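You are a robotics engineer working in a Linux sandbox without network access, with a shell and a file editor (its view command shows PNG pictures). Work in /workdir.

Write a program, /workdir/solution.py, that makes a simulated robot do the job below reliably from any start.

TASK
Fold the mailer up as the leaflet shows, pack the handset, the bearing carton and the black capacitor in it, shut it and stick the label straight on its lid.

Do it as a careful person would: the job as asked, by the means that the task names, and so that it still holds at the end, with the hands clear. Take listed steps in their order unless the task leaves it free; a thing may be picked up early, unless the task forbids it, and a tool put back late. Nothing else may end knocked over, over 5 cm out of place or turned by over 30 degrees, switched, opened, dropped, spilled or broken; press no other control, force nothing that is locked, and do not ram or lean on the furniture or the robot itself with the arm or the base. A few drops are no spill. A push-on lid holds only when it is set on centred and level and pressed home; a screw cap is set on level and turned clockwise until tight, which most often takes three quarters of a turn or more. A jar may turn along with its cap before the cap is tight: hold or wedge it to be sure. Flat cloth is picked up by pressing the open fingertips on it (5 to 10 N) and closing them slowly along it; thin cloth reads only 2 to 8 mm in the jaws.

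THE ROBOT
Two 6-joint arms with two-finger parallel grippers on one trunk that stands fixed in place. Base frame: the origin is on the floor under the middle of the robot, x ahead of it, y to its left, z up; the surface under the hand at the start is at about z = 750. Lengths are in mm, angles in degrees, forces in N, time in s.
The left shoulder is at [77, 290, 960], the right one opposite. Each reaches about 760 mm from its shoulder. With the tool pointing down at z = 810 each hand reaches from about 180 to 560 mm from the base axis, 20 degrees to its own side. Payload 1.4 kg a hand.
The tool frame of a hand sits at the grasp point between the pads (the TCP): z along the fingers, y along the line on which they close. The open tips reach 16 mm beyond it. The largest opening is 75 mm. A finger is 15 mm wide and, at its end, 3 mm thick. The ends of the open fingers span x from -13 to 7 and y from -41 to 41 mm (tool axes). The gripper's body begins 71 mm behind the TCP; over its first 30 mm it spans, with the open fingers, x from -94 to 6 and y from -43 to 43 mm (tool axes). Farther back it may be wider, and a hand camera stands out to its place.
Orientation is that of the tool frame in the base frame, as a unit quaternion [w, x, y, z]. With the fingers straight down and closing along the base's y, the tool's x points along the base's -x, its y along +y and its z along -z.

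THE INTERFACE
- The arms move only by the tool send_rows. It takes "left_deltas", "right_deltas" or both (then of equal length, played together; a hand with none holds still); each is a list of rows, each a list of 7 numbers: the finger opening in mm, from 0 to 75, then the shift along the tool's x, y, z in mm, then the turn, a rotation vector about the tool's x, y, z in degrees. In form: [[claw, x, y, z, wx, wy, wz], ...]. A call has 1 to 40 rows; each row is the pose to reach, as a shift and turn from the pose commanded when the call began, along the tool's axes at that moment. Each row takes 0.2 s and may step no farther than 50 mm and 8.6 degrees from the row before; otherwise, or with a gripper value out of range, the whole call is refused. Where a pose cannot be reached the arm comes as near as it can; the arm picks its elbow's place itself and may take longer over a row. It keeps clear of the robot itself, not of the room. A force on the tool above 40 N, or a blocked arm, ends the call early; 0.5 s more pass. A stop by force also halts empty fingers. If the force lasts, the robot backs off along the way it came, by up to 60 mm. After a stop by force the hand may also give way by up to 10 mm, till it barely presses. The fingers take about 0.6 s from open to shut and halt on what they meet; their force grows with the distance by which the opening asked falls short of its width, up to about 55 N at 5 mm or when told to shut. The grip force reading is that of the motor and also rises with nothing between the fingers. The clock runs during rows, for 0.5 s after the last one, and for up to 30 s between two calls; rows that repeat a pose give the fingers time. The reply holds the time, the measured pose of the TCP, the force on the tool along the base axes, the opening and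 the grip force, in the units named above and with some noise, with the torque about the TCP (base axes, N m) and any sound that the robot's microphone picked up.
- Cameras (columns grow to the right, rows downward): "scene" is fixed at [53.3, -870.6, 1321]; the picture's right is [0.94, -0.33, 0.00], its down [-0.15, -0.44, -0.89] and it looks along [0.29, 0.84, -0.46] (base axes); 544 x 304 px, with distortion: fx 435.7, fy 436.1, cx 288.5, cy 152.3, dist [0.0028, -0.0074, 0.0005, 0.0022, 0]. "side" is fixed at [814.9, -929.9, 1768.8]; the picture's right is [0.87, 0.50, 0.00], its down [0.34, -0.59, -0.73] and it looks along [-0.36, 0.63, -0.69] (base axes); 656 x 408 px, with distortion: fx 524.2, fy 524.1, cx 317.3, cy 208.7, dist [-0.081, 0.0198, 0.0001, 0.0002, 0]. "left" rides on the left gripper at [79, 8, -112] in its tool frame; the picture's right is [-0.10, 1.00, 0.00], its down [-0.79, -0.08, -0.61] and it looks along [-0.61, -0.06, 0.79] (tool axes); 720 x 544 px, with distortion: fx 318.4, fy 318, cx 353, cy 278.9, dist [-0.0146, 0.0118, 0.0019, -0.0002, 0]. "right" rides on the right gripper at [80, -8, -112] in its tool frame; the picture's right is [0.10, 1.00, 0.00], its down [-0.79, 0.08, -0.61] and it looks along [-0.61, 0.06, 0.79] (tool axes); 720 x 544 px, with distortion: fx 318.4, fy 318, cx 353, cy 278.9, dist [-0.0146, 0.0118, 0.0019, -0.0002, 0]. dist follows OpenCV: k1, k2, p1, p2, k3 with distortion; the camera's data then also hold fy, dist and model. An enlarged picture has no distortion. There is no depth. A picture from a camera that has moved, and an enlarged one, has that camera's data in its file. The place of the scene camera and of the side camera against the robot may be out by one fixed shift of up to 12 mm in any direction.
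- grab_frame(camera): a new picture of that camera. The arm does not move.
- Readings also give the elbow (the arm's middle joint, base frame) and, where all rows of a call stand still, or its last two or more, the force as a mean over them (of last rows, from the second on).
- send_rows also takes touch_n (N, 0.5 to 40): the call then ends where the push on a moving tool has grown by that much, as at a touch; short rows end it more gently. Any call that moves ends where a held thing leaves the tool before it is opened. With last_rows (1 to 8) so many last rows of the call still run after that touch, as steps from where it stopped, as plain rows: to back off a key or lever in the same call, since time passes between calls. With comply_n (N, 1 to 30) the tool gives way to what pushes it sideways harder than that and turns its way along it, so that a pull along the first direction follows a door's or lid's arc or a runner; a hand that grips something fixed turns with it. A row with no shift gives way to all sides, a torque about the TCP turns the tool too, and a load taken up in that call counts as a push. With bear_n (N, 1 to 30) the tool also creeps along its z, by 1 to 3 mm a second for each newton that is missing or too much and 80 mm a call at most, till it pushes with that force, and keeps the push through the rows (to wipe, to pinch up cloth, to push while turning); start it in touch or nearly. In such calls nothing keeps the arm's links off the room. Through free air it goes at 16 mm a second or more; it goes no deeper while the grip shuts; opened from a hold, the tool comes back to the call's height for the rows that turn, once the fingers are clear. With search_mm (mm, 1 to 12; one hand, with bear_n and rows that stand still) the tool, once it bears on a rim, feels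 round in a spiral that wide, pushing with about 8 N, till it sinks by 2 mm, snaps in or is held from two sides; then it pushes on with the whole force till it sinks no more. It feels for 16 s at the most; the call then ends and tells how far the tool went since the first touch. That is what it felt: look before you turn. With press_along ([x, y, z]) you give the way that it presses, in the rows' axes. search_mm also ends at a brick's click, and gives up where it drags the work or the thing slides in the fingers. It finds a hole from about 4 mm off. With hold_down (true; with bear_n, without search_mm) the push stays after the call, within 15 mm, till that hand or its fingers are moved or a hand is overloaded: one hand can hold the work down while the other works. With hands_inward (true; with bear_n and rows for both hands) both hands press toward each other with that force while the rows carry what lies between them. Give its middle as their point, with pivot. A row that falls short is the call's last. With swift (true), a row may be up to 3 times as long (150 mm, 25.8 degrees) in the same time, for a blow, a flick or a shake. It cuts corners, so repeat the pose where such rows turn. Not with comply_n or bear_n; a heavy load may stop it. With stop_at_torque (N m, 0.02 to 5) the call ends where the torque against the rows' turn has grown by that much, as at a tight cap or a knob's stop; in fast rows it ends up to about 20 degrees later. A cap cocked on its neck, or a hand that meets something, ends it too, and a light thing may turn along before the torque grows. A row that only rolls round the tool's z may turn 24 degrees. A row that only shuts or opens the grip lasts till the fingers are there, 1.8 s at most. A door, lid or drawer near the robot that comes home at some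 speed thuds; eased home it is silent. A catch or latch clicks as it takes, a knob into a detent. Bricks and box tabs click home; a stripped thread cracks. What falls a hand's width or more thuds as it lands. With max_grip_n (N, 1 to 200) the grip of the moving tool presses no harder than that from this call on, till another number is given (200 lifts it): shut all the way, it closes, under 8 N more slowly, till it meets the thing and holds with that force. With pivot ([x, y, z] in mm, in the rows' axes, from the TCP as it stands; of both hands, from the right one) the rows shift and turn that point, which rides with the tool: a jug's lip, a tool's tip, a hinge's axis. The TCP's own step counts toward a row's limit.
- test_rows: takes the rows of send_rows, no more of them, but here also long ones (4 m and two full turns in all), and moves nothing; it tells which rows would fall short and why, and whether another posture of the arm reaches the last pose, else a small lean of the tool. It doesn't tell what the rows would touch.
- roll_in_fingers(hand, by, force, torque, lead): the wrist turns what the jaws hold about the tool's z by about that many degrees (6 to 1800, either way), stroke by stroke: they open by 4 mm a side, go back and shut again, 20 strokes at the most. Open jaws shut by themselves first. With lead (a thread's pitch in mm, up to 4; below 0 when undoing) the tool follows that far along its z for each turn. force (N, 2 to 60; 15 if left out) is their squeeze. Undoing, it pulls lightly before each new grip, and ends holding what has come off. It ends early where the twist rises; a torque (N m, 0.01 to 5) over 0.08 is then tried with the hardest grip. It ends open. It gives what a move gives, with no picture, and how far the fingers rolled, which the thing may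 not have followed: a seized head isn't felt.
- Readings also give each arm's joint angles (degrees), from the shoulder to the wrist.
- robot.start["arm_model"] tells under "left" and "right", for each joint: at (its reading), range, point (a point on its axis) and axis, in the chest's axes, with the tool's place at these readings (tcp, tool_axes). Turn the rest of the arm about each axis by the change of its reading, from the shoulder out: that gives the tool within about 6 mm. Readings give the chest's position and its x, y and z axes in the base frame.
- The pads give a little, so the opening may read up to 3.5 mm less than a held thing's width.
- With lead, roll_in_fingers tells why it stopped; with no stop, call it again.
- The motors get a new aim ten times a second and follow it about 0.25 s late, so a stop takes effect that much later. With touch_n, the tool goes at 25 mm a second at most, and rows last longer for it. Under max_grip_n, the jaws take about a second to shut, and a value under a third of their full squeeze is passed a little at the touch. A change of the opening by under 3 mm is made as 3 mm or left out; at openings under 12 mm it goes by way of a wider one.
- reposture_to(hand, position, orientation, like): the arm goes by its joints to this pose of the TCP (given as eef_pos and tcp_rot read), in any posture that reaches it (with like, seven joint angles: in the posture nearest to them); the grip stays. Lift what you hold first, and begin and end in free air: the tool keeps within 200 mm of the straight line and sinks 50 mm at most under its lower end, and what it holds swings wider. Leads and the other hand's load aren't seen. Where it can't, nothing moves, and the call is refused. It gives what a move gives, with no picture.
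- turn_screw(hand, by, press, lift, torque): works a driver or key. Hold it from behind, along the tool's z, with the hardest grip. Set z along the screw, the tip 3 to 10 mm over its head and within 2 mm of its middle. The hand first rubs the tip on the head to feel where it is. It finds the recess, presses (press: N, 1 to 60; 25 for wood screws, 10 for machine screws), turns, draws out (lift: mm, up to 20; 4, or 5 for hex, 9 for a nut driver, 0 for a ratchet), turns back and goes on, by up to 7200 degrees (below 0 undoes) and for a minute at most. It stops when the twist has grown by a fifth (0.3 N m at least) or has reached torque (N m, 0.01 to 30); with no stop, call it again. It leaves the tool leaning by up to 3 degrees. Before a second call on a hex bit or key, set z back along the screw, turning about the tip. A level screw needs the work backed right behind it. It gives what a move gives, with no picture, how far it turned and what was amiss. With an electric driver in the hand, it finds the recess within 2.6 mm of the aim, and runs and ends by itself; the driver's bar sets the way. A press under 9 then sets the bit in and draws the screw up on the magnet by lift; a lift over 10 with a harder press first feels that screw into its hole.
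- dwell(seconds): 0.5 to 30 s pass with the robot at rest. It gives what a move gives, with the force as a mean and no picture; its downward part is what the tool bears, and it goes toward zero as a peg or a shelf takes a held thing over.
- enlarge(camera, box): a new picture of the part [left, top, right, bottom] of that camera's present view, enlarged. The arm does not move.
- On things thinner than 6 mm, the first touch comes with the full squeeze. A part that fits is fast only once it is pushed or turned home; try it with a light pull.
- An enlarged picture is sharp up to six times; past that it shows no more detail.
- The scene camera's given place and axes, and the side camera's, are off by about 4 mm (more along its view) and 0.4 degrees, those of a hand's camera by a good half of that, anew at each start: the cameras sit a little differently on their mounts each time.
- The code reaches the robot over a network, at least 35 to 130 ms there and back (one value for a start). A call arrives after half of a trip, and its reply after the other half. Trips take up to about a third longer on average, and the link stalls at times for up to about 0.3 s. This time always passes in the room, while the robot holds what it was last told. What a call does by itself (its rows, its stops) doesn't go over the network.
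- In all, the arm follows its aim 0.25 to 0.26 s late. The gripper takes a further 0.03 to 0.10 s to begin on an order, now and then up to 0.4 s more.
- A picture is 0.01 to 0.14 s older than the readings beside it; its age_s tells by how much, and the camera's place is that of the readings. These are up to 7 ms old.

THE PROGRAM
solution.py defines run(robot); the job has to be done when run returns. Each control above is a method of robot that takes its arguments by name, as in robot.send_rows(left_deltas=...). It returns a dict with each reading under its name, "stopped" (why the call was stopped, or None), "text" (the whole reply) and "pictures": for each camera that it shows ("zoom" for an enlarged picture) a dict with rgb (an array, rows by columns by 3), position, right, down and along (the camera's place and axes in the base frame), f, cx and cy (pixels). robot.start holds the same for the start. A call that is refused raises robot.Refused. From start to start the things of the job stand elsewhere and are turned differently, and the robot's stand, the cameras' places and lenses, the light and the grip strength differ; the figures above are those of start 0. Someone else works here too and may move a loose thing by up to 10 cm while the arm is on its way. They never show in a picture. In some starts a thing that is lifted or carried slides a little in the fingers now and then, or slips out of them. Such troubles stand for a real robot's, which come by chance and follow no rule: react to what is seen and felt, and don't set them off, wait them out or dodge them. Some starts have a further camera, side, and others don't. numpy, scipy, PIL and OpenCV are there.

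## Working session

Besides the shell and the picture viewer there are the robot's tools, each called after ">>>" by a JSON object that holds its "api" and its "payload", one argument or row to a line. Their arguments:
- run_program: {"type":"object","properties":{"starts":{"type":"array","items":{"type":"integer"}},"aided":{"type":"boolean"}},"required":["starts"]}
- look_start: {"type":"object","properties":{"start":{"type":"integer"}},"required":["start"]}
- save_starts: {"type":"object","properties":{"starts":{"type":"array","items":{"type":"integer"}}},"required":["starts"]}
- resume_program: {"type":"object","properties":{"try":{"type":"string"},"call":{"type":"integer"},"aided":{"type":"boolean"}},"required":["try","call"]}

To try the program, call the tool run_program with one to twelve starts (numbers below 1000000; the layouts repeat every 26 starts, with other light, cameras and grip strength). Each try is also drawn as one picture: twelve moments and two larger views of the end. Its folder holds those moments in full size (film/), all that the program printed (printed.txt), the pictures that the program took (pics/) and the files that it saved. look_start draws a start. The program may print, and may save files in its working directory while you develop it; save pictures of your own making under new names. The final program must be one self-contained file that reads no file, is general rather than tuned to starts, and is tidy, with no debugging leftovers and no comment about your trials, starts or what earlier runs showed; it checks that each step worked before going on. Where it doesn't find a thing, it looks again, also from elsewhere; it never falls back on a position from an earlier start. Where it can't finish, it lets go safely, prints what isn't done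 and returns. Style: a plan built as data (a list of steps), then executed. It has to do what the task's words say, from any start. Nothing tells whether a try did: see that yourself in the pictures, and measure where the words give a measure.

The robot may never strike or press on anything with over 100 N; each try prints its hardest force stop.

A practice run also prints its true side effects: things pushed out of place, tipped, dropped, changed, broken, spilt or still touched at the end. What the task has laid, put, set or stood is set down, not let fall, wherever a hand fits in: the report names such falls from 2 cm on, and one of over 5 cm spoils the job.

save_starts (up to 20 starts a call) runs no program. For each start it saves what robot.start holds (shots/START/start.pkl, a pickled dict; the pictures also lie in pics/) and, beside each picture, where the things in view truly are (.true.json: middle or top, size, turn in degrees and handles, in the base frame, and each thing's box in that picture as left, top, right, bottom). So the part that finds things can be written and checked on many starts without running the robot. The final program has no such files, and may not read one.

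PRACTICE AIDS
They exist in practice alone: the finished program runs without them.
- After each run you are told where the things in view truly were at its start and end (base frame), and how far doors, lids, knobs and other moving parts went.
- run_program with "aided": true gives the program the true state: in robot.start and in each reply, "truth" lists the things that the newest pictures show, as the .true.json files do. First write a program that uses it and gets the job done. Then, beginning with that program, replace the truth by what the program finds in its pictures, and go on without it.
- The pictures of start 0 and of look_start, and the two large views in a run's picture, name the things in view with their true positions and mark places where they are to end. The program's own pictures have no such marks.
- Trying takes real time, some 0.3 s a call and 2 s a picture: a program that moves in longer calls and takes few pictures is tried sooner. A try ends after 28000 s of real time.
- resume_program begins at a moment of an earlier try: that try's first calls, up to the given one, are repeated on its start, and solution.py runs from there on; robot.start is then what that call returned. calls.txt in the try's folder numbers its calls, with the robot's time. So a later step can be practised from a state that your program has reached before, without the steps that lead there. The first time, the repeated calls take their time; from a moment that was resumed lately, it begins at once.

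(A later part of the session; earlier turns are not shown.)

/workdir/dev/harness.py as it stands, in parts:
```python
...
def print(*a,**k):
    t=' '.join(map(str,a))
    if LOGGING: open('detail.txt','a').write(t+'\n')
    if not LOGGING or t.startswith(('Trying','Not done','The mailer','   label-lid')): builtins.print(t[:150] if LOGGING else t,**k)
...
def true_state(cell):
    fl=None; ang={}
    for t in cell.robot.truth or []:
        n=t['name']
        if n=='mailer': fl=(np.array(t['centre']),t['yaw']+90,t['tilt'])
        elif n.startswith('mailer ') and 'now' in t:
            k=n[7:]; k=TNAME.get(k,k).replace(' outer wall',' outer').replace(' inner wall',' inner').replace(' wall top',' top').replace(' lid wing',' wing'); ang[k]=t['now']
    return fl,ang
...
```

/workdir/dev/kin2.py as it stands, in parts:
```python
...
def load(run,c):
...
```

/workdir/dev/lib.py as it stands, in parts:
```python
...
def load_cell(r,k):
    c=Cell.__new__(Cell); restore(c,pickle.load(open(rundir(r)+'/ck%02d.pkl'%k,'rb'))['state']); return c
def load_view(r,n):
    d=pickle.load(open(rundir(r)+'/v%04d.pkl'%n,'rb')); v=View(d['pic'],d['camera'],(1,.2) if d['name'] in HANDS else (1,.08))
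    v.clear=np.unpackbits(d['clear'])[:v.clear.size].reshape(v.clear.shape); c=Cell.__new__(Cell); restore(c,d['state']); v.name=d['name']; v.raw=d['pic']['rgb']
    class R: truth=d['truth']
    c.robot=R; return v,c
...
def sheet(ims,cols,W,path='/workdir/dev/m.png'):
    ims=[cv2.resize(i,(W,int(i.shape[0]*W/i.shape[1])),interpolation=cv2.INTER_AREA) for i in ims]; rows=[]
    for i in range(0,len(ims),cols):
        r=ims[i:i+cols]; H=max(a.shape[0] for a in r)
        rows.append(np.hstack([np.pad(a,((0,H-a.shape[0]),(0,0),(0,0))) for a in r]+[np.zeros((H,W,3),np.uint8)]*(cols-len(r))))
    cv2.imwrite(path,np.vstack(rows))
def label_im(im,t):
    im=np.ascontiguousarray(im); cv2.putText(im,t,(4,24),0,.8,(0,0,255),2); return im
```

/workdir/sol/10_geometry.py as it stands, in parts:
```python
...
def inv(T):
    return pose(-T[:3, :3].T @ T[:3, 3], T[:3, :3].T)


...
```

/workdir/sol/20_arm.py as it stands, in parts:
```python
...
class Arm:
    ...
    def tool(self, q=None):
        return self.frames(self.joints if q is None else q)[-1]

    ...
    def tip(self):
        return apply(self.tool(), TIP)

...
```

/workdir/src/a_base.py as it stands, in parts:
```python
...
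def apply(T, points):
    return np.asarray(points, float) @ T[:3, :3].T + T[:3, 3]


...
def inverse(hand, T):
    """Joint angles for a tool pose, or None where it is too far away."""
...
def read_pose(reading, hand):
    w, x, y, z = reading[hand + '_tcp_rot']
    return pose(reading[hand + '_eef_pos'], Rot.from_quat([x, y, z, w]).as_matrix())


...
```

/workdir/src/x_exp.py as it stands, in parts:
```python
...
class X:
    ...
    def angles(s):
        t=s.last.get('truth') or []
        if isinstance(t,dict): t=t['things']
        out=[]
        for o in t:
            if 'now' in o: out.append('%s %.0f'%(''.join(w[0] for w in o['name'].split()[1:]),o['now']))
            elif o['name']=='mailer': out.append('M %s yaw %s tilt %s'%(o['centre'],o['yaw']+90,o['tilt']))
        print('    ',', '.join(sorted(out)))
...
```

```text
truly, at the start (base frame, mm): mailer middle [487.0, 10.0, 763.0], turned -90.0 degrees; handset middle [569.0, 306.0, 770.0], turned -87.0 degrees; mailer inside top [491.0, 10.0, 764.0], turned -90.0 degrees; bearing carton middle [369.0, 386.0, 770.0], turned 125.0 degrees; black capacitor middle [472.0, 387.0, 771.0], turned -39.0 degrees; label middle [527.0, -310.0, 837.0], turned -90.0 degrees; label feeder middle [560.0, -310.0, 799.0], turned -90.0 degrees; mailer right inner wall middle [487.0, -173.0, 763.0], turned to -0.0 degrees (shut 90.0, open 0.0); mailer right front ear middle [402.0, -98.0, 763.0], turned to -0.0 degrees (shut 90.0, open 0.0); mailer right wall top middle [487.0, -140.0, 763.0], turned to -0.0 degrees (shut 90.0, open 0.0); mailer right outer wall middle [487.0, -107.0, 763.0], turned to 0.0 degrees (shut 90.0, open 0.0)
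truly, at the end (base frame, mm): mailer middle [426.0, -2.0, 763.0], turned -91.0 degrees; handset middle [428.0, 1.0, 772.0], turned -91.0 degrees; mailer inside top [430.0, -2.0, 764.0], turned -91.0 degrees; bearing carton middle [422.0, -50.0, 772.0], turned -176.0 degrees; black capacitor middle [431.0, 45.0, 773.0], turned -8.0 degrees; label middle [425.0, -26.0, 824.0], turned -92.0 degrees; label feeder middle [560.0, -310.0, 799.0], turned -90.0 degrees; mailer right wall top middle [425.0, -85.0, 825.0], turned to 88.0 degrees (shut 90.0, open 0.0); mailer left wall top middle [428.0, 82.0, 825.0], turned to 87.6 degrees (shut 90.0, open 0.0); mailer right front ear middle [393.0, -85.0, 793.0], turned to 89.5 degrees (shut 90.0, open 0.0); mailer left front ear middle [396.0, 83.0, 793.0], turned to 89.5 degrees (shut 90.0, open 0.0); mailer right outer wall middle [425.0, -88.0, 794.0], turned to 89.6 degrees (shut 90.0, open 0.0); mailer left outer wall middle [428.0, 84.0, 794.0], turned to 89.6 degrees (shut 90.0, open 0.0); mailer right inner wall middle [425.0, -83.0, 795.0], turned to 91.6 degrees (shut 90.0, open 0.0); mailer right lid wing middle [425.0, -79.0, 800.0], turned to 91.4 degrees (shut 90.0, open 0.0); mailer left inner wall middle [428.0, 79.0, 795.0], turned to 91.8 degrees (shut 90.0, open 0.0)
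truly, parts that move: mailer right inner wall turns from 90 (shut) to 0 (open) degrees: -0 at the start, -0 to 104 on the way, 91.6 at the end; mailer right front ear turns from 90 (shut) to 0 (open) degrees: -0 at the start, -1.1 to 150.8 on the way, 89.5 at the end; mailer right wall top turns from 90 (shut) to 0 (open) degrees: -0 at the start, -0 to 102.7 on the way, 88 at the end; mailer right outer wall turns from 90 (shut) to 0 (open) degrees: 0 at the start, 0 to 90.4 on the way, 89.6 at the end; mailer right back ear turns from 90 (shut) to 0 (open) degrees: 0 at the start, -2.6 to 157.6 on the way, 89.5 at the end; mailer left inner wall turns from 90 (shut) to 0 (open) degrees: -0 at the start, -0 to 106.9 on the way, 91.8 at the end; mailer left wall top turns from 90 (shut) to 0 (open) degrees: -0 at the start, -0 to 101.2 on the way, 87.6 at the end; mailer left front ear turns from 90 (shut) to 0 (open) degrees: -0 at the start, -5.9 to 150.8 on the way, 89.5 at the end
Trying to fold the left ears in: the left hand is held up by something
The mailer is folded, packed, shut and labelled.

start 400: the program ran to its end; ended at 1130 s after 1259 calls; force stops 0; side effects: none; picture: runs/110_start400/film.png
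truly, at the start (base frame, mm): mailer middle [465.0, -100.0, 763.0], turned -54.0 degrees; handset middle [456.0, 294.0, 770.0], turned -12.0 degrees; mailer inside top [468.0, -97.0, 764.0], turned -54.0 degrees; bearing carton middle [353.0, 157.0, 770.0], turned -61.0 degrees; black capacitor middle [438.0, 197.0, 771.0], turned -100.0 degrees; label middle [477.0, -410.0, 837.0], turned -90.0 degrees; mailer left front ear middle [332.0, -63.0, 763.0], turned to -0.0 degrees (shut 90.0, open 0.0); mailer front wall middle [395.0, -151.0, 763.0], turned to 0.0 degrees (shut 90.0, open 0.0); mailer left outer wall middle [396.0, -5.0, 763.0], turned to 0.0 degrees (shut 90.0, open 0.0); mailer left wall top middle [376.0, 21.0, 763.0], turned to -0.0 degrees (shut 90.0, open 0.0); mailer left inner wall middle [357.0, 48.0, 763.0], turned to -0.0 degrees (shut 90.0, open 0.0); mailer right front ear middle [460.0, -238.0, 763.0], turned to -0.0 degrees (shut 90.0, open 0.0); packing board middle [519.0, -90.0, 756.0], turned -90.0 degrees; mailer right outer wall middle [534.0, -194.0, 763.0], turned to 0.0 degrees (shut 90.0, open 0.0); mailer left back ear middle [470.0, 38.0, 763.0], turned to 0.0 degrees (shut 90.0, open 0.0); mailer back wall middle [535.0, -48.0, 763.0], turned to -0.0 degrees (shut 90.0, open 0.0)
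truly, at the end (base frame, mm): mailer middle [435.0, -21.0, 763.0], turned -92.0 degrees; handset middle [434.0, -17.0, 772.0], turned -93.0 degrees; mailer inside top [439.0, -21.0, 764.0], turned -92.0 degrees; bearing carton middle [428.0, -67.0, 772.0], turned 5.0 degrees; black capacitor middle [436.0, 26.0, 773.0], turned -8.0 degrees; label middle [434.0, -47.0, 824.0], turned -93.0 degrees; label feeder middle [509.0, -409.0, 799.0], turned -90.0 degrees; mailer right wall top middle [433.0, -105.0, 825.0], turned to 87.9 degrees (shut 90.0, open 0.0); mailer right front ear middle [401.0, -104.0, 793.0], turned to 89.5 degrees (shut 90.0, open 0.0); mailer right outer wall middle [433.0, -107.0, 794.0], turned to 89.6 degrees (shut 90.0, open 0.0); mailer right inner wall middle [433.0, -102.0, 795.0], turned to 91.8 degrees (shut 90.0, open 0.0); mailer left wall top middle [437.0, 63.0, 825.0], turned to 87.6 degrees (shut 90.0, open 0.0); mailer right lid wing middle [433.0, -99.0, 800.0], turned to 89.6 degrees (shut 90.0, open 0.0); mailer left front ear middle [406.0, 63.0, 793.0], turned to 89.5 degrees (shut 90.0, open 0.0); mailer right back ear middle [464.0, -106.0, 792.0], turned to 89.5 degrees (shut 90.0, open 0.0); mailer left outer wall middle [437.0, 65.0, 794.0], turned to 89.6 degrees (shut 90.0, open 0.0)
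truly, parts that move: mailer left front ear turns from 90 (shut) to 0 (open) degrees: -0 at the start, -6.4 to 154.1 on the way, 89.5 at the end; mailer front wall turns from 90 (shut) to 0 (open) degrees: 0 at the start, -5.3 to 143.4 on the way, 89.4 at the end; mailer left outer wall turns from 90 (shut) to 0 (open) degrees: 0 at the start, -0.2 to 90.4 on the way, 89.6 at the end; mailer left wall top turns from 90 (shut) to 0 (open) degrees: -0 at the start, -0 to 101.6 on the way, 87.6 at the end; mailer left inner wall turns from 90 (shut) to 0 (open) degrees: -0 at the start, -0 to 107 on the way, 91.7 at the end; mailer right front ear turns from 90 (shut) to 0 (open) degrees: -0 at the start, -6.4 to 151.4 on the way, 89.5 at the end; mailer right outer wall turns from 90 (shut) to 0 (open) degrees: 0 at the start, 0 to 90.4 on the way, 89.6 at the end; mailer left back ear turns from 90 (shut) to 0 (open) degrees: 0 at the start, -13.8 to 149.8 on the way, 89.5 at the end
The mailer is folded, packed, shut and labelled.

start 401: the program ran to its end; ended at 1117 s after 1363 calls; force stops 0; side effects: none; picture: runs/110_start401/film.png
truly, at the start (base frame, mm): mailer middle [337.0, 60.0, 763.0], turned -90.0 degrees; handset middle [429.0, 310.0, 770.0], turned -55.0 degrees; mailer inside top [341.0, 60.0, 764.0], turned -90.0 degrees; bearing carton middle [250.0, 394.0, 770.0], turned -24.0 degrees; black capacitor middle [382.0, 427.0, 771.0], turned 103.0 degrees; label middle [377.0, -260.0, 837.0], turned -90.0 degrees; mailer right front ear middle [252.0, -48.0, 763.0], turned to -0.0 degrees (shut 90.0, open 0.0); mailer right outer wall middle [337.0, -57.0, 763.0], turned to 0.0 degrees (shut 90.0, open 0.0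); mailer right wall top middle [337.0, -90.0, 763.0], turned to -0.0 degrees (shut 90.0, open 0.0); mailer left inner wall middle [337.0, 243.0, 763.0], turned to -0.0 degrees (shut 90.0, open 0.0); mailer front wall middle [250.0, 60.0, 763.0], turned to 0.0 degrees (shut 90.0, open 0.0); mailer left wall top middle [337.0, 210.0, 763.0], turned to -0.0 degrees (shut 90.0, open 0.0); mailer right inner wall middle [337.0, -123.0, 763.0], turned to -0.0 degrees (shut 90.0, open 0.0); mailer left front ear middle [252.0, 168.0, 763.0], turned to -0.0 degrees (shut 90.0, open 0.0); mailer left outer wall middle [337.0, 177.0, 763.0], turned to 0.0 degrees (shut 90.0, open 0.0); mailer right back ear middle [422.0, -48.0, 763.0], turned to 0.0 degrees (shut 90.0, open 0.0)
truly, at the end (base frame, mm): mailer middle [434.0, 4.0, 763.0], turned -90.0 degrees; handset middle [434.0, 8.0, 772.0], turned -90.0 degrees; mailer inside top [438.0, 4.0, 764.0], turned -90.0 degrees; bearing carton middle [434.0, -39.0, 772.0], turned -83.0 degrees; black capacitor middle [433.0, 53.0, 773.0], turned -7.0 degrees; label middle [431.0, -19.0, 824.0], turned -90.0 degrees; label feeder middle [410.0, -260.0, 799.0], turned -90.0 degrees; new armature middle [469.0, -660.0, 828.0], turned -90.0 degrees; mailer left wall top middle [434.0, 87.0, 825.0], turned to 87.9 degrees (shut 90.0, open 0.0); wooden armature block middle [469.0, -660.0, 762.0], turned -90.0 degrees; mailer right wall top middle [434.0, -80.0, 825.0], turned to 87.3 degrees (shut 90.0, open 0.0); mailer left front ear middle [402.0, 87.0, 793.0], turned to 89.5 degrees (shut 90.0, open 0.0); mailer right front ear middle [402.0, -80.0, 793.0], turned to 89.5 degrees (shut 90.0, open 0.0); mailer left outer wall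 middle [434.0, 90.0, 794.0], turned to 89.6 degrees (shut 90.0, open 0.0); mailer right outer wall middle [434.0, -82.0, 794.0], turned to 89.6 degrees (shut 90.0, open 0.0); mailer left inner wall middle [434.0, 84.0, 795.0], turned to 91.5 degrees (shut 90.0, open 0.0)
truly, parts that move: mailer right front ear turns from 90 (shut) to 0 (open) degrees: -0 at the start, -0.9 to 150.5 on the way, 89.5 at the end; mailer right outer wall turns from 90 (shut) to 0 (open) degrees: 0 at the start, 0 to 90.4 on the way, 89.6 at the end; mailer right wall top turns from 90 (shut) to 0 (open) degrees: -0 at the start, -0 to 100.9 on the way, 87.3 at the end; mailer left inner wall turns from 90 (shut) to 0 (open) degrees: -0 at the start, -0 to 108.1 on the way, 91.5 at the end; mailer front wall turns from 90 (shut) to 0 (open) degrees: 0 at the start, -5.5 to 143.4 on the way, 89.4 at the end; mailer left wall top turns from 90 (shut) to 0 (open) degrees: -0 at the start, -0 to 99.7 on the way, 87.9 at the end; mailer right inner wall turns from 90 (shut) to 0 (open) degrees: -0 at the start, -0 to 104.4 on the way, 92.4 at the end; mailer left front ear turns from 90 (shut) to 0 (open) degrees: -0 at the start, -6.4 to 155.3 on the way, 89.5 at the end
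Trying to pack the bearing carton: stopped in row 1 (left hand): the held thing left the tool; the commanded pose is now the measured one
The mailer is folded, packed, shut and labelled.
```

```bash
cd /workdir; grep -H "CLIPPED" runs/110_*/detail.txt | cut -c10-230 | head -40; for s in 390 397 399; do echo; grep -B8 -A8 "^FAILED" runs/110_start$s/detail.txt | cut -c1-200; done; echo;  grep -B10 -A14 "^FAILED" runs/110_start395/detail.txt | cut -c1-200
```

```text
start390/detail.txt:   CLIPPED 184 right -0.6 q [ 13.6  -0.3 167.6 -34.4  76.4  94.9] lead [0. 0. 0. 0. 0. 0.] ['carry_out', 'perform', 'go', 'raise_back_wall']
start395/detail.txt:   CLIPPED 1225 right -0.8 q [ 25.8   3.7 167.8 -46.8  82.1 107.6] lead [0. 0. 0. 0. 0. 0.] ['perform', 'go', 'stick_label', 'insist']
start397/detail.txt:   CLIPPED 214 left -2.5 q [  7.6  51.3 116.6 -90.1  34.1  29.7] lead [ 0.5 -0.3  0.3 -0.4 -1.8  0.8] ['perform', 'go', 'bend_back_wall', 'swing_wing']
start397/detail.txt:   CLIPPED 217 left -2.5 q [  7.6  51.3 116.6 -90.1  34.1  29.7] lead [ 0.5 -0.3  0.3 -0.4 -1.8  0.8] ['carry_out', 'perform', 'go', 'raise_back_wall']
start399/detail.txt:   CLIPPED 173 left -12.8 q [   4.2   54.5  118.  -100.4   33.3   32.6] lead [ 0.5 -0.2  0.3 -0.4 -1.7  0.8] ['perform', 'go', 'bend_back_wall', 'swing_wing']
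start399/detail.txt:   CLIPPED 176 left -12.8 q [   4.2   54.5  118.  -100.4   33.3   32.6] lead [ 0.5 -0.2  0.3 -0.4 -1.7  0.8] ['carry_out', 'perform', 'go', 'raise_back_wall']
start399/detail.txt:   CLIPPED 178 left -4.5 q [  3.7  52.4 116.2 -92.2  28.7  29. ] lead [ 0.4 -0.2  0.3 -0.3 -1.7  0.8] ['carry_out', 'perform', 'go', 'raise_back_wall']

   [272 t284 real 25 cpu 1] M [432.9 -38.8 763. ] yaw 6.5 (true [433.2 -39.9 763. ] 6 tilt 0) front 84/89 back 87/84 lid 11/9
== 15 shift_box right work_place (call 272)
   [286 t296 real 37 cpu 1] M [426.6 -35.1 762.8] yaw -0.0 (true [426.2 -34.9 763. ] -0 tilt 0) front 89/89 back 84/84 lid 10/9
== 16 square_back_wall left (call 286)
   [295 t304 squared] M [426.6 -35.1 762.8] yaw -0.0 (true [426.2 -34.9 763. ] -0 tilt 0) front 89/89 back 95/97 lid 10/9
   [295 ] l tip(m) [ 38.8  99.2 119.7] miss [2.5 1.1 3.7] F [ 3.2  1.  -0.3] w 0.0
   [303 t309 real 43 cpu 1] M [426.5 -35.1 762.7] yaw 0.0 (true [426.2 -34.9 763. ] -0 tilt 0) front 89/89 back 88/88 lid 9/9
== 17 fold_back_ear left (call 303)
FAILED Trouble('the left hand is held up by something') ['fold_back_ear:2110', 'fold_over:1676', 'sweep:1654', 'push_through:1549']
   [320 ] l tip(m) [50.3 96.2 33.4] miss [-24.2   0.1 -11.2] F [ 5.8  2.3 -0.2] w 0.0
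   [320 ] r tip(m) [-56.6 -31.3  31.6] miss [0.5 3.  5. ] F [-1.6 -2.4 16.8] w 1.5
   [324 t323 fail] M [426.5 -35.1 762.7] yaw 0.0 (true [424.2 -33.9 772. ] 1 tilt 9) front 89/99 back 88/? lid 9/? LBE 0/25
Trying to fold the left ears in: the left hand is held up by something
   [348 t339 recovered] M [426.1 -34.2 762.7] yaw 0.3 (true [426.2 -33.9 763. ] -0 tilt 0) front 89/83 back 86/? lid 9/7 LFE -4/-1 LBE 11/11
== 14 hold_box right (call 348)
   [365 t351 real 25 cpu 1] M [425.  -33.4 763.2] yaw 0.1 (true [424.2 -33.9 763. ] -0 tilt 0) front 89/89 back 86/85 lid 9/7 LFE -4/? LBE 11/?
== 15 shift_box right work_place (call 365)

== 15 shift_box right work_place (call 313)
   MOVED 319 mailer [439. -48. 763.] -> [439. -36. 764.] yaw -90.0 tilt 1
   [327 t311 real 34 cpu 1] M [425.5 -33.  762.8] yaw -0.6 (true [425.6 -33.5 763. ] -1 tilt 0) front 88/89 back 83/84 lid 8/7 LW 3/3
== 16 square_back_wall left (call 327)
   [336 t318 squared] M [425.5 -33.  762.8] yaw -0.6 (true [425.6 -33.5 763. ] -1 tilt 0) front 88/89 back 95/100 lid 8/7 LBE 0/-3 LW 3/3
   [336 ] l tip(m) [ 36.5  99.6 119.1] miss [5.7 0.8 4.4] F [ 1.2  0.8 -1.3] w 0.0
   [344 t323 real 38 cpu 1] M [425.8 -32.9 762.8] yaw -0.5 (true [425.6 -33.5 763. ] -1 tilt 0) front 88/89 back 87/88 lid 8/7 LW 4/3
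== 17 fold_back_ear left (call 344)
FAILED Trouble('the left hand is held up by something') ['fold_back_ear:2110', 'fold_over:1676', 'sweep:1654', 'push_through:1549']
   [359 ] l tip(m) [46.9 95.2 33.2] miss [-20.5   1.3 -10.7] F [6.3 3.1 0.7] w 0.0
   [359 ] r tip(m) [-61.  -32.1  31.9] miss [4.6 2.1 4.8] F [-1.3 -3.6 16.5] w 1.7
   [363 t334 fail] M [425.8 -32.9 762.8] yaw -0.5 (true [421.6 -30.5 770. ] 2 tilt 7) front 88/98 back 87/95 lid 8/? LBE 0/18 LW 4/3
Trying to fold the left ears in: the left hand is held up by something
   [387 t349 recovered] M [422.9 -30.7 762.8] yaw 1.2 (true [422.6 -30.5 763. ] 1 tilt 0) front 88/? back 86/? lid 8/6 LFE -3/-1 LBE 6/6 LW 4/3
== 14 hold_box right (call 387)
   [404 t360 real 22 cpu 1] M [422.4 -30.7 763.3] yaw 1.0 (true [421.6 -30.5 763. ] 1 tilt 0) front 89/89 back 86/85 lid 8/6 LFE -3/-1 LBE 6/? LW 4/3
== 15 shift_box right work_place (call 404)

   [257 t274 real 96 cpu 6] M [442.2  -1.6 762.8] yaw 8.7 (true [441.9  -1.  763. ] 9 tilt 0) front 82/? back 88/? lid 11/10 LBE 0/-3
== 14 hold_box right (call 257)
   [274 t286 real 26 cpu 1] M [441.6  -0.  763.7] yaw 8.4 (true [440.9  -1.  763. ] 8 tilt 0) front 86/89 back 88/85 lid 11/9
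== 15 shift_box right work_place (call 274)
   MOVED 280 mailer [442.  -2. 764.] -> [427.  -1. 763.] yaw -90.0 tilt 0
   [288 t300 real 43 cpu 1] M [425.6   0.1 762.9] yaw 0.4 (true [424.9  -0.  763. ] 0 tilt 0) front 89/89 back 85/85 lid 10/9
== 16 square_back_wall left (call 288)
== 17 fold_back_ear left (call 288)
FAILED Trouble('the left hand is held up by something') ['fold_back_ear:2110', 'fold_over:1676', 'sweep:1654', 'push_through:1549']
   [305 ] l tip(m) [49.3 99.1 32.3] miss [-21.8  -2.9  -8.5] F [ 5.8  3.2 -1.5] w 0.0
   [305 ] r tip(m) [-58.2 -30.5  32.4] miss [ 0.8 -0.2  4. ] F [-1.9 -2.2 18.5] w 1.7
   [309 t315 fail] M [425.6   0.1 762.9] yaw 0.4 (true [423.9   1.  766. ] 1 tilt 4) front 89/93 back 85/94 lid 10/? LBE 0/27
Trying to fold the left ears in: the left hand is held up by something
   [333 t332 recovered] M [424.8   1.2 762.7] yaw 1.0 (true [423.9   2.  763. ] 1 tilt 0) front 89/? back 87/? lid 10/8 LBE 11/12
== 14 hold_box right (call 333)
   [350 t346 real 26 cpu 1] M [429.4   2.7 763.5] yaw 0.8 (true [428.9   2.  763. ] 1 tilt 0) front 87/89 back 87/85 lid 10/8 LBE 11/?
== 15 shift_box right work_place (call 350)

   [751 ] l tip(m) [-158.6  248.8    7.9] miss [-0.9  0.2 -1. ] F [0.4 0.3 0.8] w 35.5
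   MOVED 753 handset [265. 234. 771.] -> [263. 235. 800.] yaw -167.0 tilt 1
   MOVED 755 handset [263. 235. 800.] -> [407. -18. 856.] yaw -91.0 tilt 0
   MOVED 760 handset [407. -18. 856.] -> [408. -19. 803.] yaw -90.0 tilt 34
   MOVED 766 handset [406. -18. 794.] -> [413. -23. 785.] yaw -90.0 tilt 17
   MOVED 768 mailer [419. -21. 763.] -> [407. -18. 763.] yaw -93.0 tilt 0
   MOVED 768 handset [413. -23. 785.] -> [263. 235. 801.] yaw -167.0 tilt 18
   MOVED 768 bearing carton [418. -66. 773.] -> [404. -61. 772.] yaw -178.0 tilt 0
   MOVED 768 black capacitor [418.  26. 773.] -> [407.  37. 773.] yaw -179.0 tilt 0
   MOVED 776 handset [264. 235. 793.] -> [269. 231. 772.] yaw -167.0 tilt 2
FAILED Trouble('the item does not get down to its place') ['put_in:2448', 'transfer:2364', 'set_down:2328']
   [776 ] l tip(m) [-155.2  247.1    9.3] miss [-4.3  2.  -5.4] F [-0.4 -0.1  2.9] w 35.7
   [776 ] r tip(m) [ -93.3 -373.9  185.7] miss [ 3.2 -2.2  0.7] F [ 0.  -0.5  0.8] w 30.2
   [780 t703 fail] M [423.6 -25.1 762.9] yaw -0.7 (true [405.6 -19.9 763. ] -3 tilt 0) front 89/89 back 89/89 lid 9/? LFE 91/90 LBE 88/90 LO 90/90 LT 90/88 LI 87/92 RFE 88/? RBE 90/? RO 95/? RT 90/? R
Trying to pack the handset: the item does not get down to its place
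   [802 t715 recovered] M [406.  -19.9 763.1] yaw -3.2 (true [405.6 -19.9 763. ] -3 tilt 0) front 89/? back 89/? lid 9/6 LFE 91/90 LBE 88/? LO 90/90 LT 90/88 LI 87/92 RFE 88/? RBE 90/? RO 95/90 RT 90/
== 40 park right (call 802)
== 41 put_in handset (call 804)
   [825 t733 gripped] M [406.  -19.9 763.1] yaw -3.2 (true [405.6 -19.9 763. ] -3 tilt 0) front 89/89 back 89/89 lid 9/? LFE 91/90 LBE 88/90 LO 90/90 LT 90/88 LI 87/92 RFE 88/? RBE 90/? RO 95/? RT 90/
   [825 ] l tip(m) [-146.4  234.4    5.3] miss [-0.9  0.5  0.4] F [0.1 0.3 0.7] w 35.7
   MOVED 827 handset [270. 232. 771.] -> [267. 232. 801.] yaw -166.0 tilt 1
   MOVED 829 handset [267. 232. 801.] -> [386. -10. 854.] yaw -94.0 tilt 2
   MOVED 836 handset [390. -13. 857.] -> [394. -16. 805.] yaw -93.0 tilt 29
   MOVED 842 handset [390. -12. 800.] -> [393. -12. 775.] yaw -92.0 tilt 3
   [843 t746 set down] M [406.  -19.9 763.1] yaw -3.2 (true [400.6 -18.8 763. ] -3 tilt 0) front 89/89 back 89/89 lid 9/?
```

```bash
cd /workdir; grep -A26 "^== 9 " runs/110_start399/detail.txt | cut -c1-190; cat > dev/e44.py <<'EOF'
exec(open('/workdir/dev/lib.py').read())
ims=[]
for r,ns in (('110_start390',(322,323,324)),('110_start399',(307,308,309))):
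  for n in ns:
    v,c=load_view(r,n); ims.append(label_im(v.raw[:,:,::-1].copy(),'%d %s'%(n,v.name))); print(n,true_state(c)[1])
sheet(ims,3,620)
EOF
python3 dev/e44.py
```

```text
== 9 carry_blank  (call 155)
   MOVED 159 mailer [440.  15. 793.] -> [430.   1. 793.] yaw -89.0 tilt 26
   [164 t171 real 17 cpu 1] M [427.3   1.  794. ] yaw -0.3 (true [427.9   2.  793. ] 1 tilt 26) front 34/? back -5/1 lid 6/2 LW 27/23 RO 0/3
== 10 bend_back_wall  (call 164)
   MOVED 171 mailer [430.   1. 793.] -> [434.   2. 767.] yaw -88.0 tilt 2
   CLIPPED 173 left -12.8 q [   4.2   54.5  118.  -100.4   33.3   32.6] lead [ 0.5 -0.2  0.3 -0.4 -1.7  0.8] ['perform', 'go', 'bend_back_wall', 'swing_wing']
   [176 t190 swung] M [433.2   1.  762.8] yaw -0.3 (true [428.9   2.  763. ] 3 tilt 0) front 34/30 back 64/50 lid 6/13 LW 27/22
   [176 ] l tip(m) [106.8 109.9 111.5] miss [-11.5  -4.2  12.2] F [3.6 0.7 4.4] w 1.4
   [176 ] r tip(m) [ -3.2 -68.8   0.3] miss [3.2 0.8 5.2] F [-0.4  0.3  9.7] w 0.0
   [176 t190 real 42 cpu 5] M [433.2   1.  762.8] yaw -0.3 (true [428.9   2.  763. ] 3 tilt 0) front 34/30 back 64/50 lid 6/13 LW 27/22
== 11 retake_wing  (call 176)
== 12 raise_back_wall  (call 176)
   CLIPPED 176 left -12.8 q [   4.2   54.5  118.  -100.4   33.3   32.6] lead [ 0.5 -0.2  0.3 -0.4 -1.7  0.8] ['carry_out', 'perform', 'go', 'raise_back_wall']
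   CLIPPED 178 left -4.5 q [  3.7  52.4 116.2 -92.2  28.7  29. ] lead [ 0.4 -0.2  0.3 -0.3 -1.7  0.8] ['carry_out', 'perform', 'go', 'raise_back_wall']
   [183 t198 regrasped] M [433.2   1.  762.8] yaw -0.3 (true [429.9   2.  765. ] 3 tilt 1) front 34/30 back 64/60 lid 6/9 LW 27/1
   [183 ] l tip(m) [ 99.9 105.3 120. ] miss [ 2.8  0.8 -1.9] F [2.1 0.8 0.6] w 1.2
   [183 ] r tip(m) [ -3.2 -69.    0.3] miss [3.2 1.  5.2] F [-1.   0.  10.2] w 0.0
   [186 t202 pin leaves] M [433.2   1.  762.8] yaw -0.3 (true [429.9   2.  763. ] 3 tilt 0) front 34/30 back 125/133 lid 6/? LW 27/1
   [186 ] l tip(m) [-39.  100.8  96.2] miss [14.3  5.3  1.9] F [ 1.1 -2.7  2.2] w 1.2
   [186 ] r tip(m) [ -3.2 -69.    0. ] miss [3.2 1.  5.5] F [-0.1  0.  10.3] w 0.0
   [192 t207 unpinned] M [433.2   1.  762.8] yaw -0.3 (true [429.9   2.  763. ] 3 tilt 0) front 34/? back 160/? lid 6/-3 LW 27/1
   [197 t210 over] M [433.2   1.  762.8] yaw -0.3 (true [432.9   7.  763. ] 3 tilt 0) front 34/30 back 160/? lid 6/24 LBE 0/-11 LW 27/-9
   [197 ] l tip(m) [-65.5 103.2  49. ] miss [ 0.8  2.5 -7.6] F [-0.1 -0.2  4.4] w 1.2
   [210 t227 real 87 cpu 2] M [440.2  -2.2 762.9] yaw 8.6 (true [440.9   0.  763. ] 8 tilt 0) front 34/? back 87/? lid 11/10 LBE 0/-3
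== 13 raise_front_wall  (call 210)
   [240 t258 pushed] M [440.2  -2.2 762.9] yaw 8.6 (true [441.9  -1.  763. ] 8 tilt 0) front 147/142 back 87/89 lid 11/10 LFE 0/-5 LBE 0/-3
   [240 ] r tip(m) [-23.9  57.7  28.3] miss [-0.6  4.2 -0.9] F [-5.6 -3.6  4.7] w 0.0
322 {'left back ear': 25.2, 'front': 98.7, 'left outer': 0.1, 'right front ear': -0.9, 'left top': 0.0, 'left wing': 2.0, 'left inner': 0.0, 'right outer': 0.3, 'left front ear': -0.9}
323 {'left back ear': 25.2, 'front': 98.7, 'left outer': 0.1, 'right front ear': -0.9, 'left top': 0.0, 'left wing': 2.0, 'left inner': 0.0, 'right outer': 0.3, 'left front ear': -0.9}
324 {'left back ear': 25.2, 'front': 98.7, 'left outer': 0.1, 'right front ear': -0.9, 'left top': 0.0, 'left wing': 2.0, 'left inner': 0.0, 'right outer': 0.3, 'left front ear': -0.9}
307 {'left back ear': 26.7, 'front': 93.1, 'left outer': 0.0, 'right front ear': -1.0, 'left top': 0.0, 'left wing': -1.6, 'left inner': 0.0, 'right outer': 0.1, 'left front ear': -1.0, 'back': 93.9}
308 {'left back ear': 26.7, 'front': 93.1, 'left outer': 0.0, 'right front ear': -1.0, 'left top': 0.0, 'left wing': -1.6, 'left inner': 0.0, 'right outer': 0.1, 'left front ear': -1.0, 'back': 93.9}
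309 {'left back ear': 26.7, 'front': 93.1, 'left outer': 0.0, 'right front ear': -1.0, 'left top': 0.0, 'left wing': -1.6, 'left inner': 0.0, 'right outer': 0.1, 'left front ear': -1.0, 'back': 93.9}
```

View /workdir/dev/m.png

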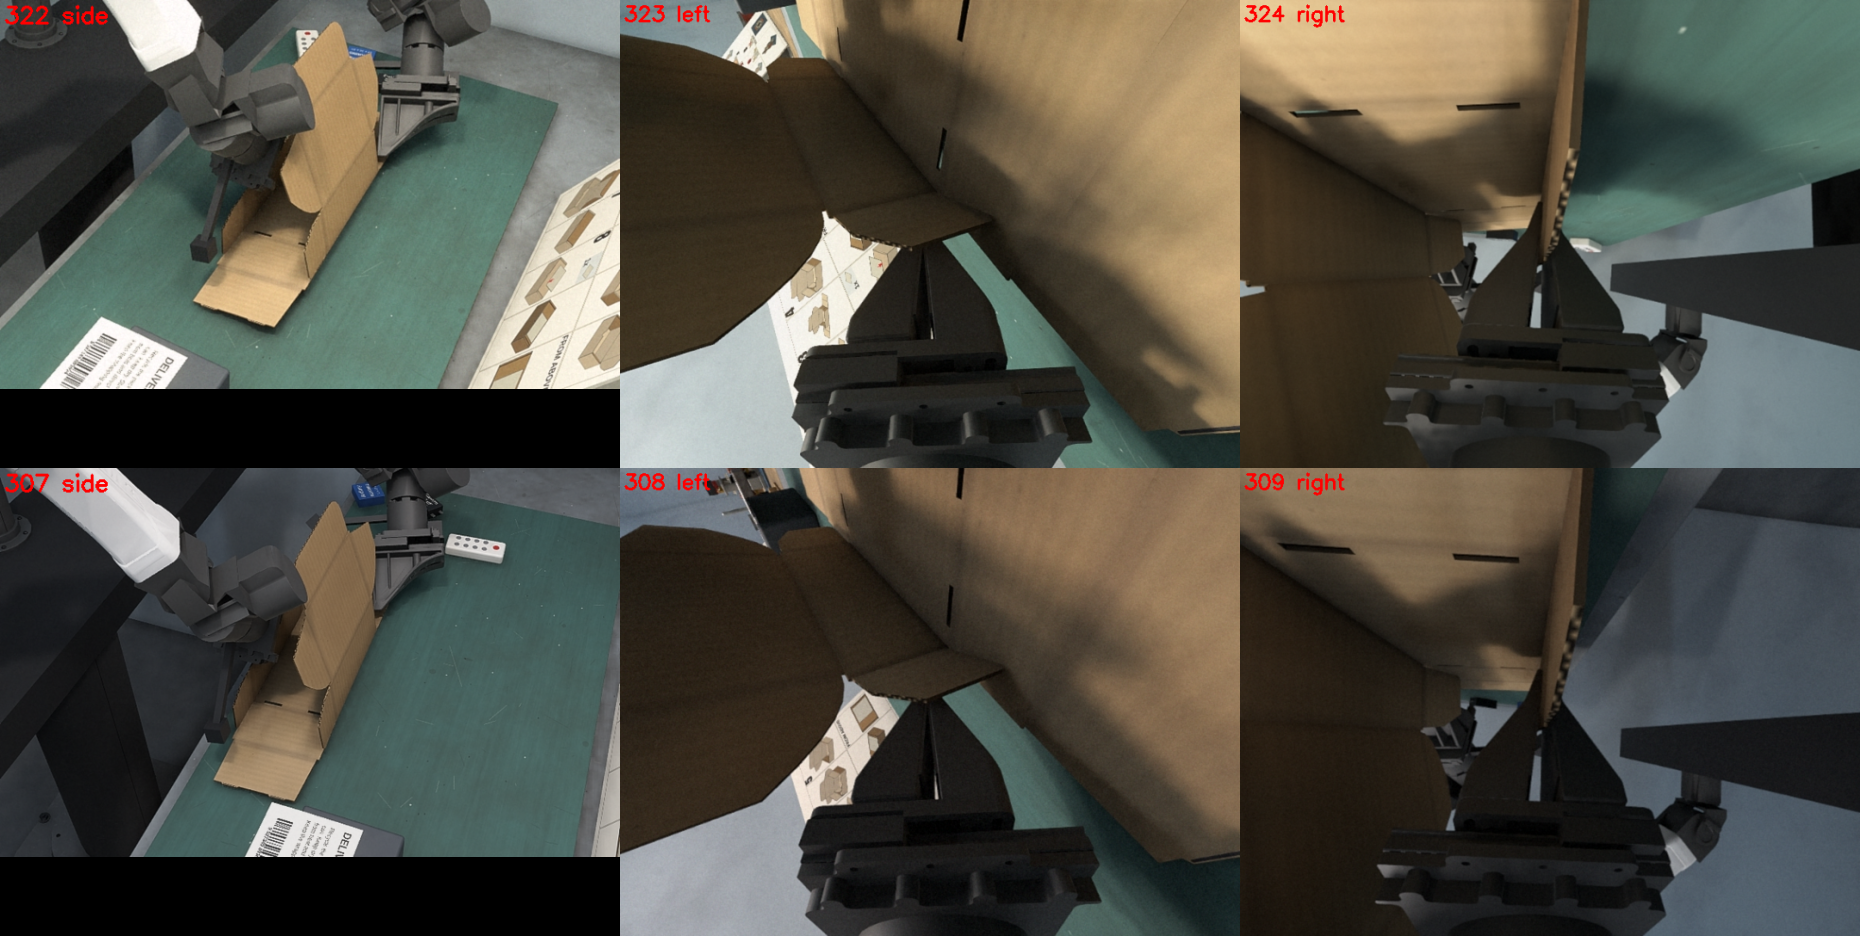

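```bash
cd /workdir; sed -n 1,75p sol/30_mailer.py
```

```text
# ---------------------------------------------------------------------------- the mailer's build

BOARD_Z = 762.0
CARD = 1.6
SIDES = {'left': 1, 'right': -1}


def mirrored(points):
    return [(x, -y) for x, y in points[::-1]]


def build_panels():
    """The flat blank, x toward the lid: name -> (parent, point on the crease, fold axis, outline)."""
    notch = [(-118 + 10.5 * np.sin(a), -10.5 * np.cos(a)) for a in np.linspace(0, np.pi, 7)]
    corner = [(263 + 22 * np.sin(a), 51 + 22 * np.cos(a)) for a in np.linspace(0, np.pi / 2, 5)]
    ear = [(58, 83.3), (58.2, 131), (62.1, 135), (101, 135), (114.8, 110.6), (116.4, 83.3)]
    wing = [(121, 77.5), (121.7, 86.4), (125.6, 96), (131.3, 104.1), (139, 111.8), (152.5, 121.8),
            (166.7, 130.8), (204.8, 130.8), (223.3, 77.5)]
    panels = {
        'floor': (None, (0, 0), (0, 0), [(-56, -86), (-56, 86), (56, 86), (56, -86)]),
        'front': ('floor', (-56, 0), (0, 1), [(-56, 83.3), (-56, -83.3), (-118, -83.3)] + notch + [(-118, 83.3)]),
        'back': ('floor', (56, 0), (0, -1), [(56, -83.3), (56, 83.3), (118, 83.3), (118, -83.3)]),
        'lid': ('back', (118, 0), (0, -1), [(118, -77.5), (118, 77.5), (228.3, 77.5), (228.3, -77.5)]),
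        'tuck': ('lid', (228.3, 0), (0, -1), [(228.3, -73), (228.3, 73)] + corner + mirrored(corner)),
    }
    for side, s in SIDES.items():
        for name, parent, crease, outline in (
                ('front ear', 'front', 83.3, [(-x, y) for x, y in ear[::-1]]),
                ('back ear', 'back', 83.3, ear),
                ('outer', 'floor', 86, [(-57, 86), (-57, 147.6), (57, 147.6), (57, 86)]),
                ('top', side + ' outer', 147.8, [(-53.7, 147.8), (-53.7, 152.6), (53.7, 152.6), (53.7, 147.8)]),
                ('inner', side + ' top', 152.6, [(-53.7, 152.6), (-51, 212.6), (51, 212.6), (53.7, 152.6)]),
                ('wing', 'lid', 77.5, wing)):
            panels[f'{side} {name}'] = (parent, (0, s * crease), (s, 0), outline if s > 0 else mirrored(outline))
    return {name: (parent, np.array([*point, 0.0]), np.array([*axis, 0.0]), np.array(outline, float))
            for name, (parent, point, axis, outline) in panels.items()}


PANELS = build_panels()
OUTLINES = {name: np.c_[panel[3], np.zeros(len(panel[3]))] for name, panel in PANELS.items()}
CREASES = [name for name in PANELS if name != 'floor']


def lineage(name):
    """The creases between the floor and a panel."""
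    return [] if name == 'floor' else lineage(PANELS[name][0]) + [name]


@lru_cache(maxsize=None)
def panel_edges(name):
    """Points along a panel's outline and the outward direction at each."""
    outline = PANELS[name][3]
    points, outward = [], []
    for a, b in zip(outline, np.roll(outline, -1, 0)):
        count = int(np.linalg.norm(b - a) / 5)
        if count:
            normal = unit((a[1] - b[1], b[0] - a[0]))
            if inside(outline, ((a + b) / 2 + 0.3 * normal)[None])[0]:
                normal = -normal
            points += [(*(a + (b - a) * (k + 0.5) / count), 0) for k in range(count)]
            outward += [(*normal, 0)] * count
    return np.array(points), np.array(outward)


@lru_cache(maxsize=None)
def panel_cloud(name):
    outline = PANELS[name][3]
    low, high = outline.min(0), outline.max(0)
    grid = corners(np.arange(low[0] + 6, high[0], 11), np.arange(low[1] + 6, high[1], 11), (0,)).reshape(-1, 3)
    return np.vstack([OUTLINES[name], panel_edges(name)[0], grid[inside(outline, grid)]])


class Mailer:
    """Where the mailer's floor is and how far each crease is folded."""
```

```bash
cd /workdir; diff sol_bak_094/70_skills.py sol/70_skills.py; cat > dev/e49.py <<'EOF'
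exec(open('/workdir/dev/lib.py').read())
import re,os
side=sys.argv[2] if len(sys.argv)>2 else 'left'
for d in sorted(glob.glob('runs/%s*'%sys.argv[1])):
    t=open(d+'/detail.txt').read()
    a=re.search(r'== (\d+) fold_back_ear %s \(call (\d+)\)'%side,t)
    if not a: continue
    r=d[5:]; c=load_cell(r,int(a[1])); A=c.arms[side]
    L=[(n,x) for n,x in pickle.load(open(d+'/log.pkl','rb')) if n>int(a[2])][:7]
    out=[]
    for n,x in L[1:]:
        A.joints=inverse(side,read_pose(x,side))
        class R: truth=x.get('truth')
        c.robot=R; fl,ang=true_state(c)
        p=apply(inv(c.mailer.floor),A.tip())
        out.append('(%.0f %.0f %.0f b%s e%s)'%(*p,round(ang.get('back',0)) or '?',round(ang.get(side+' back ear',0)) or '?'))
        if len(out)==2: Rm=(inv(c.mailer.floor)@A.tool())[:3,:3]
    print(r[-3:],'%.0f'%c.mailer.angles['back'],' '.join(out),(Rm[:,2]*10).round().astype(int),(Rm[:,0]*10).round().astype(int))
EOF
python3 dev/e49.py 110; python3 dev/e49.py 110 right
```

```text
390 88 (63 116 17 b? e4) (55 117 19 b? e15) (48 116 22 b? e24) (48 114 22 b? e24) (49 107 25 b? e25) (49 105 25 b? e25) [ 0 -9 -5] [-10   0   0]
391 84 (63 117 15 b? e7) (55 117 20 b? e17) (43 114 19 b? e35) (33 106 21 b? e56) (25 96 22 b? e76) (22 84 19 b? e96) [ 0 -9 -5] [-10   0   0]
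392 87 (64 117 16 b87 e3) (54 117 18 b87 e21) (43 115 18 b87 e37) (32 106 19 b87 e58) (25 94 21 b87 e81) (23 82 18 b86 e98) [ 0 -9 -5] [-10   0   0]
393 87 (65 116 20 b? e4) (54 117 19 b? e20) (42 114 21 b? e36) (33 108 22 b? e54) (23 96 21 b? e77) (23 83 22 b88 e94) [ 3 -8 -5] [-10  -3   0]
394 88 (65 117 18 b? e4) (54 118 17 b84 e22) (43 115 18 b84 e37) (31 107 19 b84 e57) (25 96 21 b84 e76) (23 83 20 b84 e94) [ 3 -8 -6] [-10  -3  -1]
395 84 (65 117 13 b? e4) (56 118 17 b? e18) (44 113 19 b? e38) (32 106 21 b? e59) (26 96 21 b? e77) (24 85 20 b87 e96) [ 0 -9 -5] [-10   0   0]
396 86 (65 118 15 b? e4) (55 117 19 b? e19) (42 114 20 b? e38) (33 106 19 b? e60) (25 95 20 b? e75) (23 85 18 b? e92) [ 0 -8 -6] [-10   0  -1]
397 87 (61 116 14 b? e7) (54 117 19 b? e16) (51 116 23 b? e18) (49 113 21 b? e18) (46 104 27 b? e18) (47 95 33 b95 e18) [ 0 -9 -5] [-10   0   0]
398 88 (63 117 15 b86 e4) (56 118 18 b89 e17) (43 114 18 b89 e37) (31 106 19 b89 e58) (24 96 20 b89 e78) (22 84 20 b88 e95) [ 3 -8 -6] [-10  -3  -1]
399 85 (64 117 14 b85 e4) (55 117 18 b89 e16) (48 116 22 b94 e25) (48 109 27 b94 e26) (47 107 26 b94 e26) (49 99 33 b94 e27) [ 0 -9 -5] [-10   0   0]
400 87 (63 117 16 b84 e6) (55 118 20 b89 e16) (41 113 19 b91 e39) (31 106 19 b91 e58) (26 96 19 b91 e75) (23 86 18 b88 e93) [ 0 -9 -5] [-10   0   0]
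401 87 (66 118 17 b87 e1) (56 118 17 b? e15) (41 111 16 b? e41) (33 105 18 b? e58) (27 96 21 b? e76) (21 85 19 b? e94) [ 0 -9 -5] [-10   0   0]
390 88 (64 -118 15 b? e5) (55 -118 18 b? e19) (42 -114 18 b? e41) (31 -107 19 b? e60) (26 -97 18 b? e77) (21 -83 18 b? e97) [ 0  8 -6] [-10   2   2]
391 87 (63 -118 15 b? e4) (55 -117 18 b? e18) (41 -114 19 b? e41) (31 -107 20 b? e59) (24 -97 20 b? e78) (23 -84 20 b? e95) [ 0  8 -6] [-10   2   2]
392 88 (62 -117 16 b? e6) (53 -118 18 b? e19) (42 -115 17 b? e36) (31 -107 19 b? e58) (23 -96 19 b? e78) (23 -84 22 b? e95) [ 0  8 -6] [-10   2   2]
393 86 (63 -117 15 b? e4) (54 -117 18 b? e19) (41 -114 19 b? e40) (32 -107 20 b? e58) (24 -96 20 b? e78) (22 -84 19 b? e96) [ 0  8 -6] [-10   1   2]
394 87 (64 -118 16 b? e4) (55 -118 18 b? e19) (42 -115 18 b? e38) (31 -106 19 b? e60) (25 -98 20 b? e76) (24 -82 22 b? e97) [ 0  8 -6] [-10   2   2]
395 87 (62 -116 14 b? e6) (52 -116 19 b? e22) (43 -114 19 b? e37) (32 -107 18 b? e57) (25 -96 19 b? e78) (22 -83 18 b? e96) [ 0  8 -6] [-10   1   2]
396 87 (63 -116 16 b? e5) (54 -117 18 b? e18) (43 -115 18 b? e35) (31 -105 20 b? e59) (24 -97 19 b? e75) (22 -84 22 b? e93) [ 0  8 -6] [-10   2   2]
397 87 (63 -117 14 b? e6) (54 -117 18 b? e19) (42 -113 18 b? e38) (32 -106 19 b? e58) (25 -96 20 b? e76) (22 -83 19 b? e95) [ 0  8 -6] [-10   1   2]
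398 87 (64 -118 14 b? e2) (53 -118 19 b? e18) (42 -114 19 b? e38) (32 -107 20 b? e57) (26 -96 19 b? e77) (22 -84 18 b? e96) [ 0  8 -6] [-10   2   2]
399 87 (63 -116 18 b? e4) (54 -117 20 b? e19) (43 -115 19 b? e37) (32 -107 19 b? e58) (24 -96 20 b? e78) (24 -83 22 b? e97) [ 0  8 -6] [-10   2   2]
400 87 (64 -116 16 b? e6) (53 -116 20 b? e22) (44 -114 19 b? e39) (32 -106 19 b? e61) (25 -97 20 b? e78) (22 -85 19 b? e94) [ 0  8 -6] [-10   1   2]
401 87 (62 -118 13 b? e4) (54 -118 17 b? e16) (42 -114 17 b? e36) (32 -107 17 b? e55) (24 -96 19 b? e77) (25 -82 20 b? e98) [ 0  8 -6] [-10   2   2]
```

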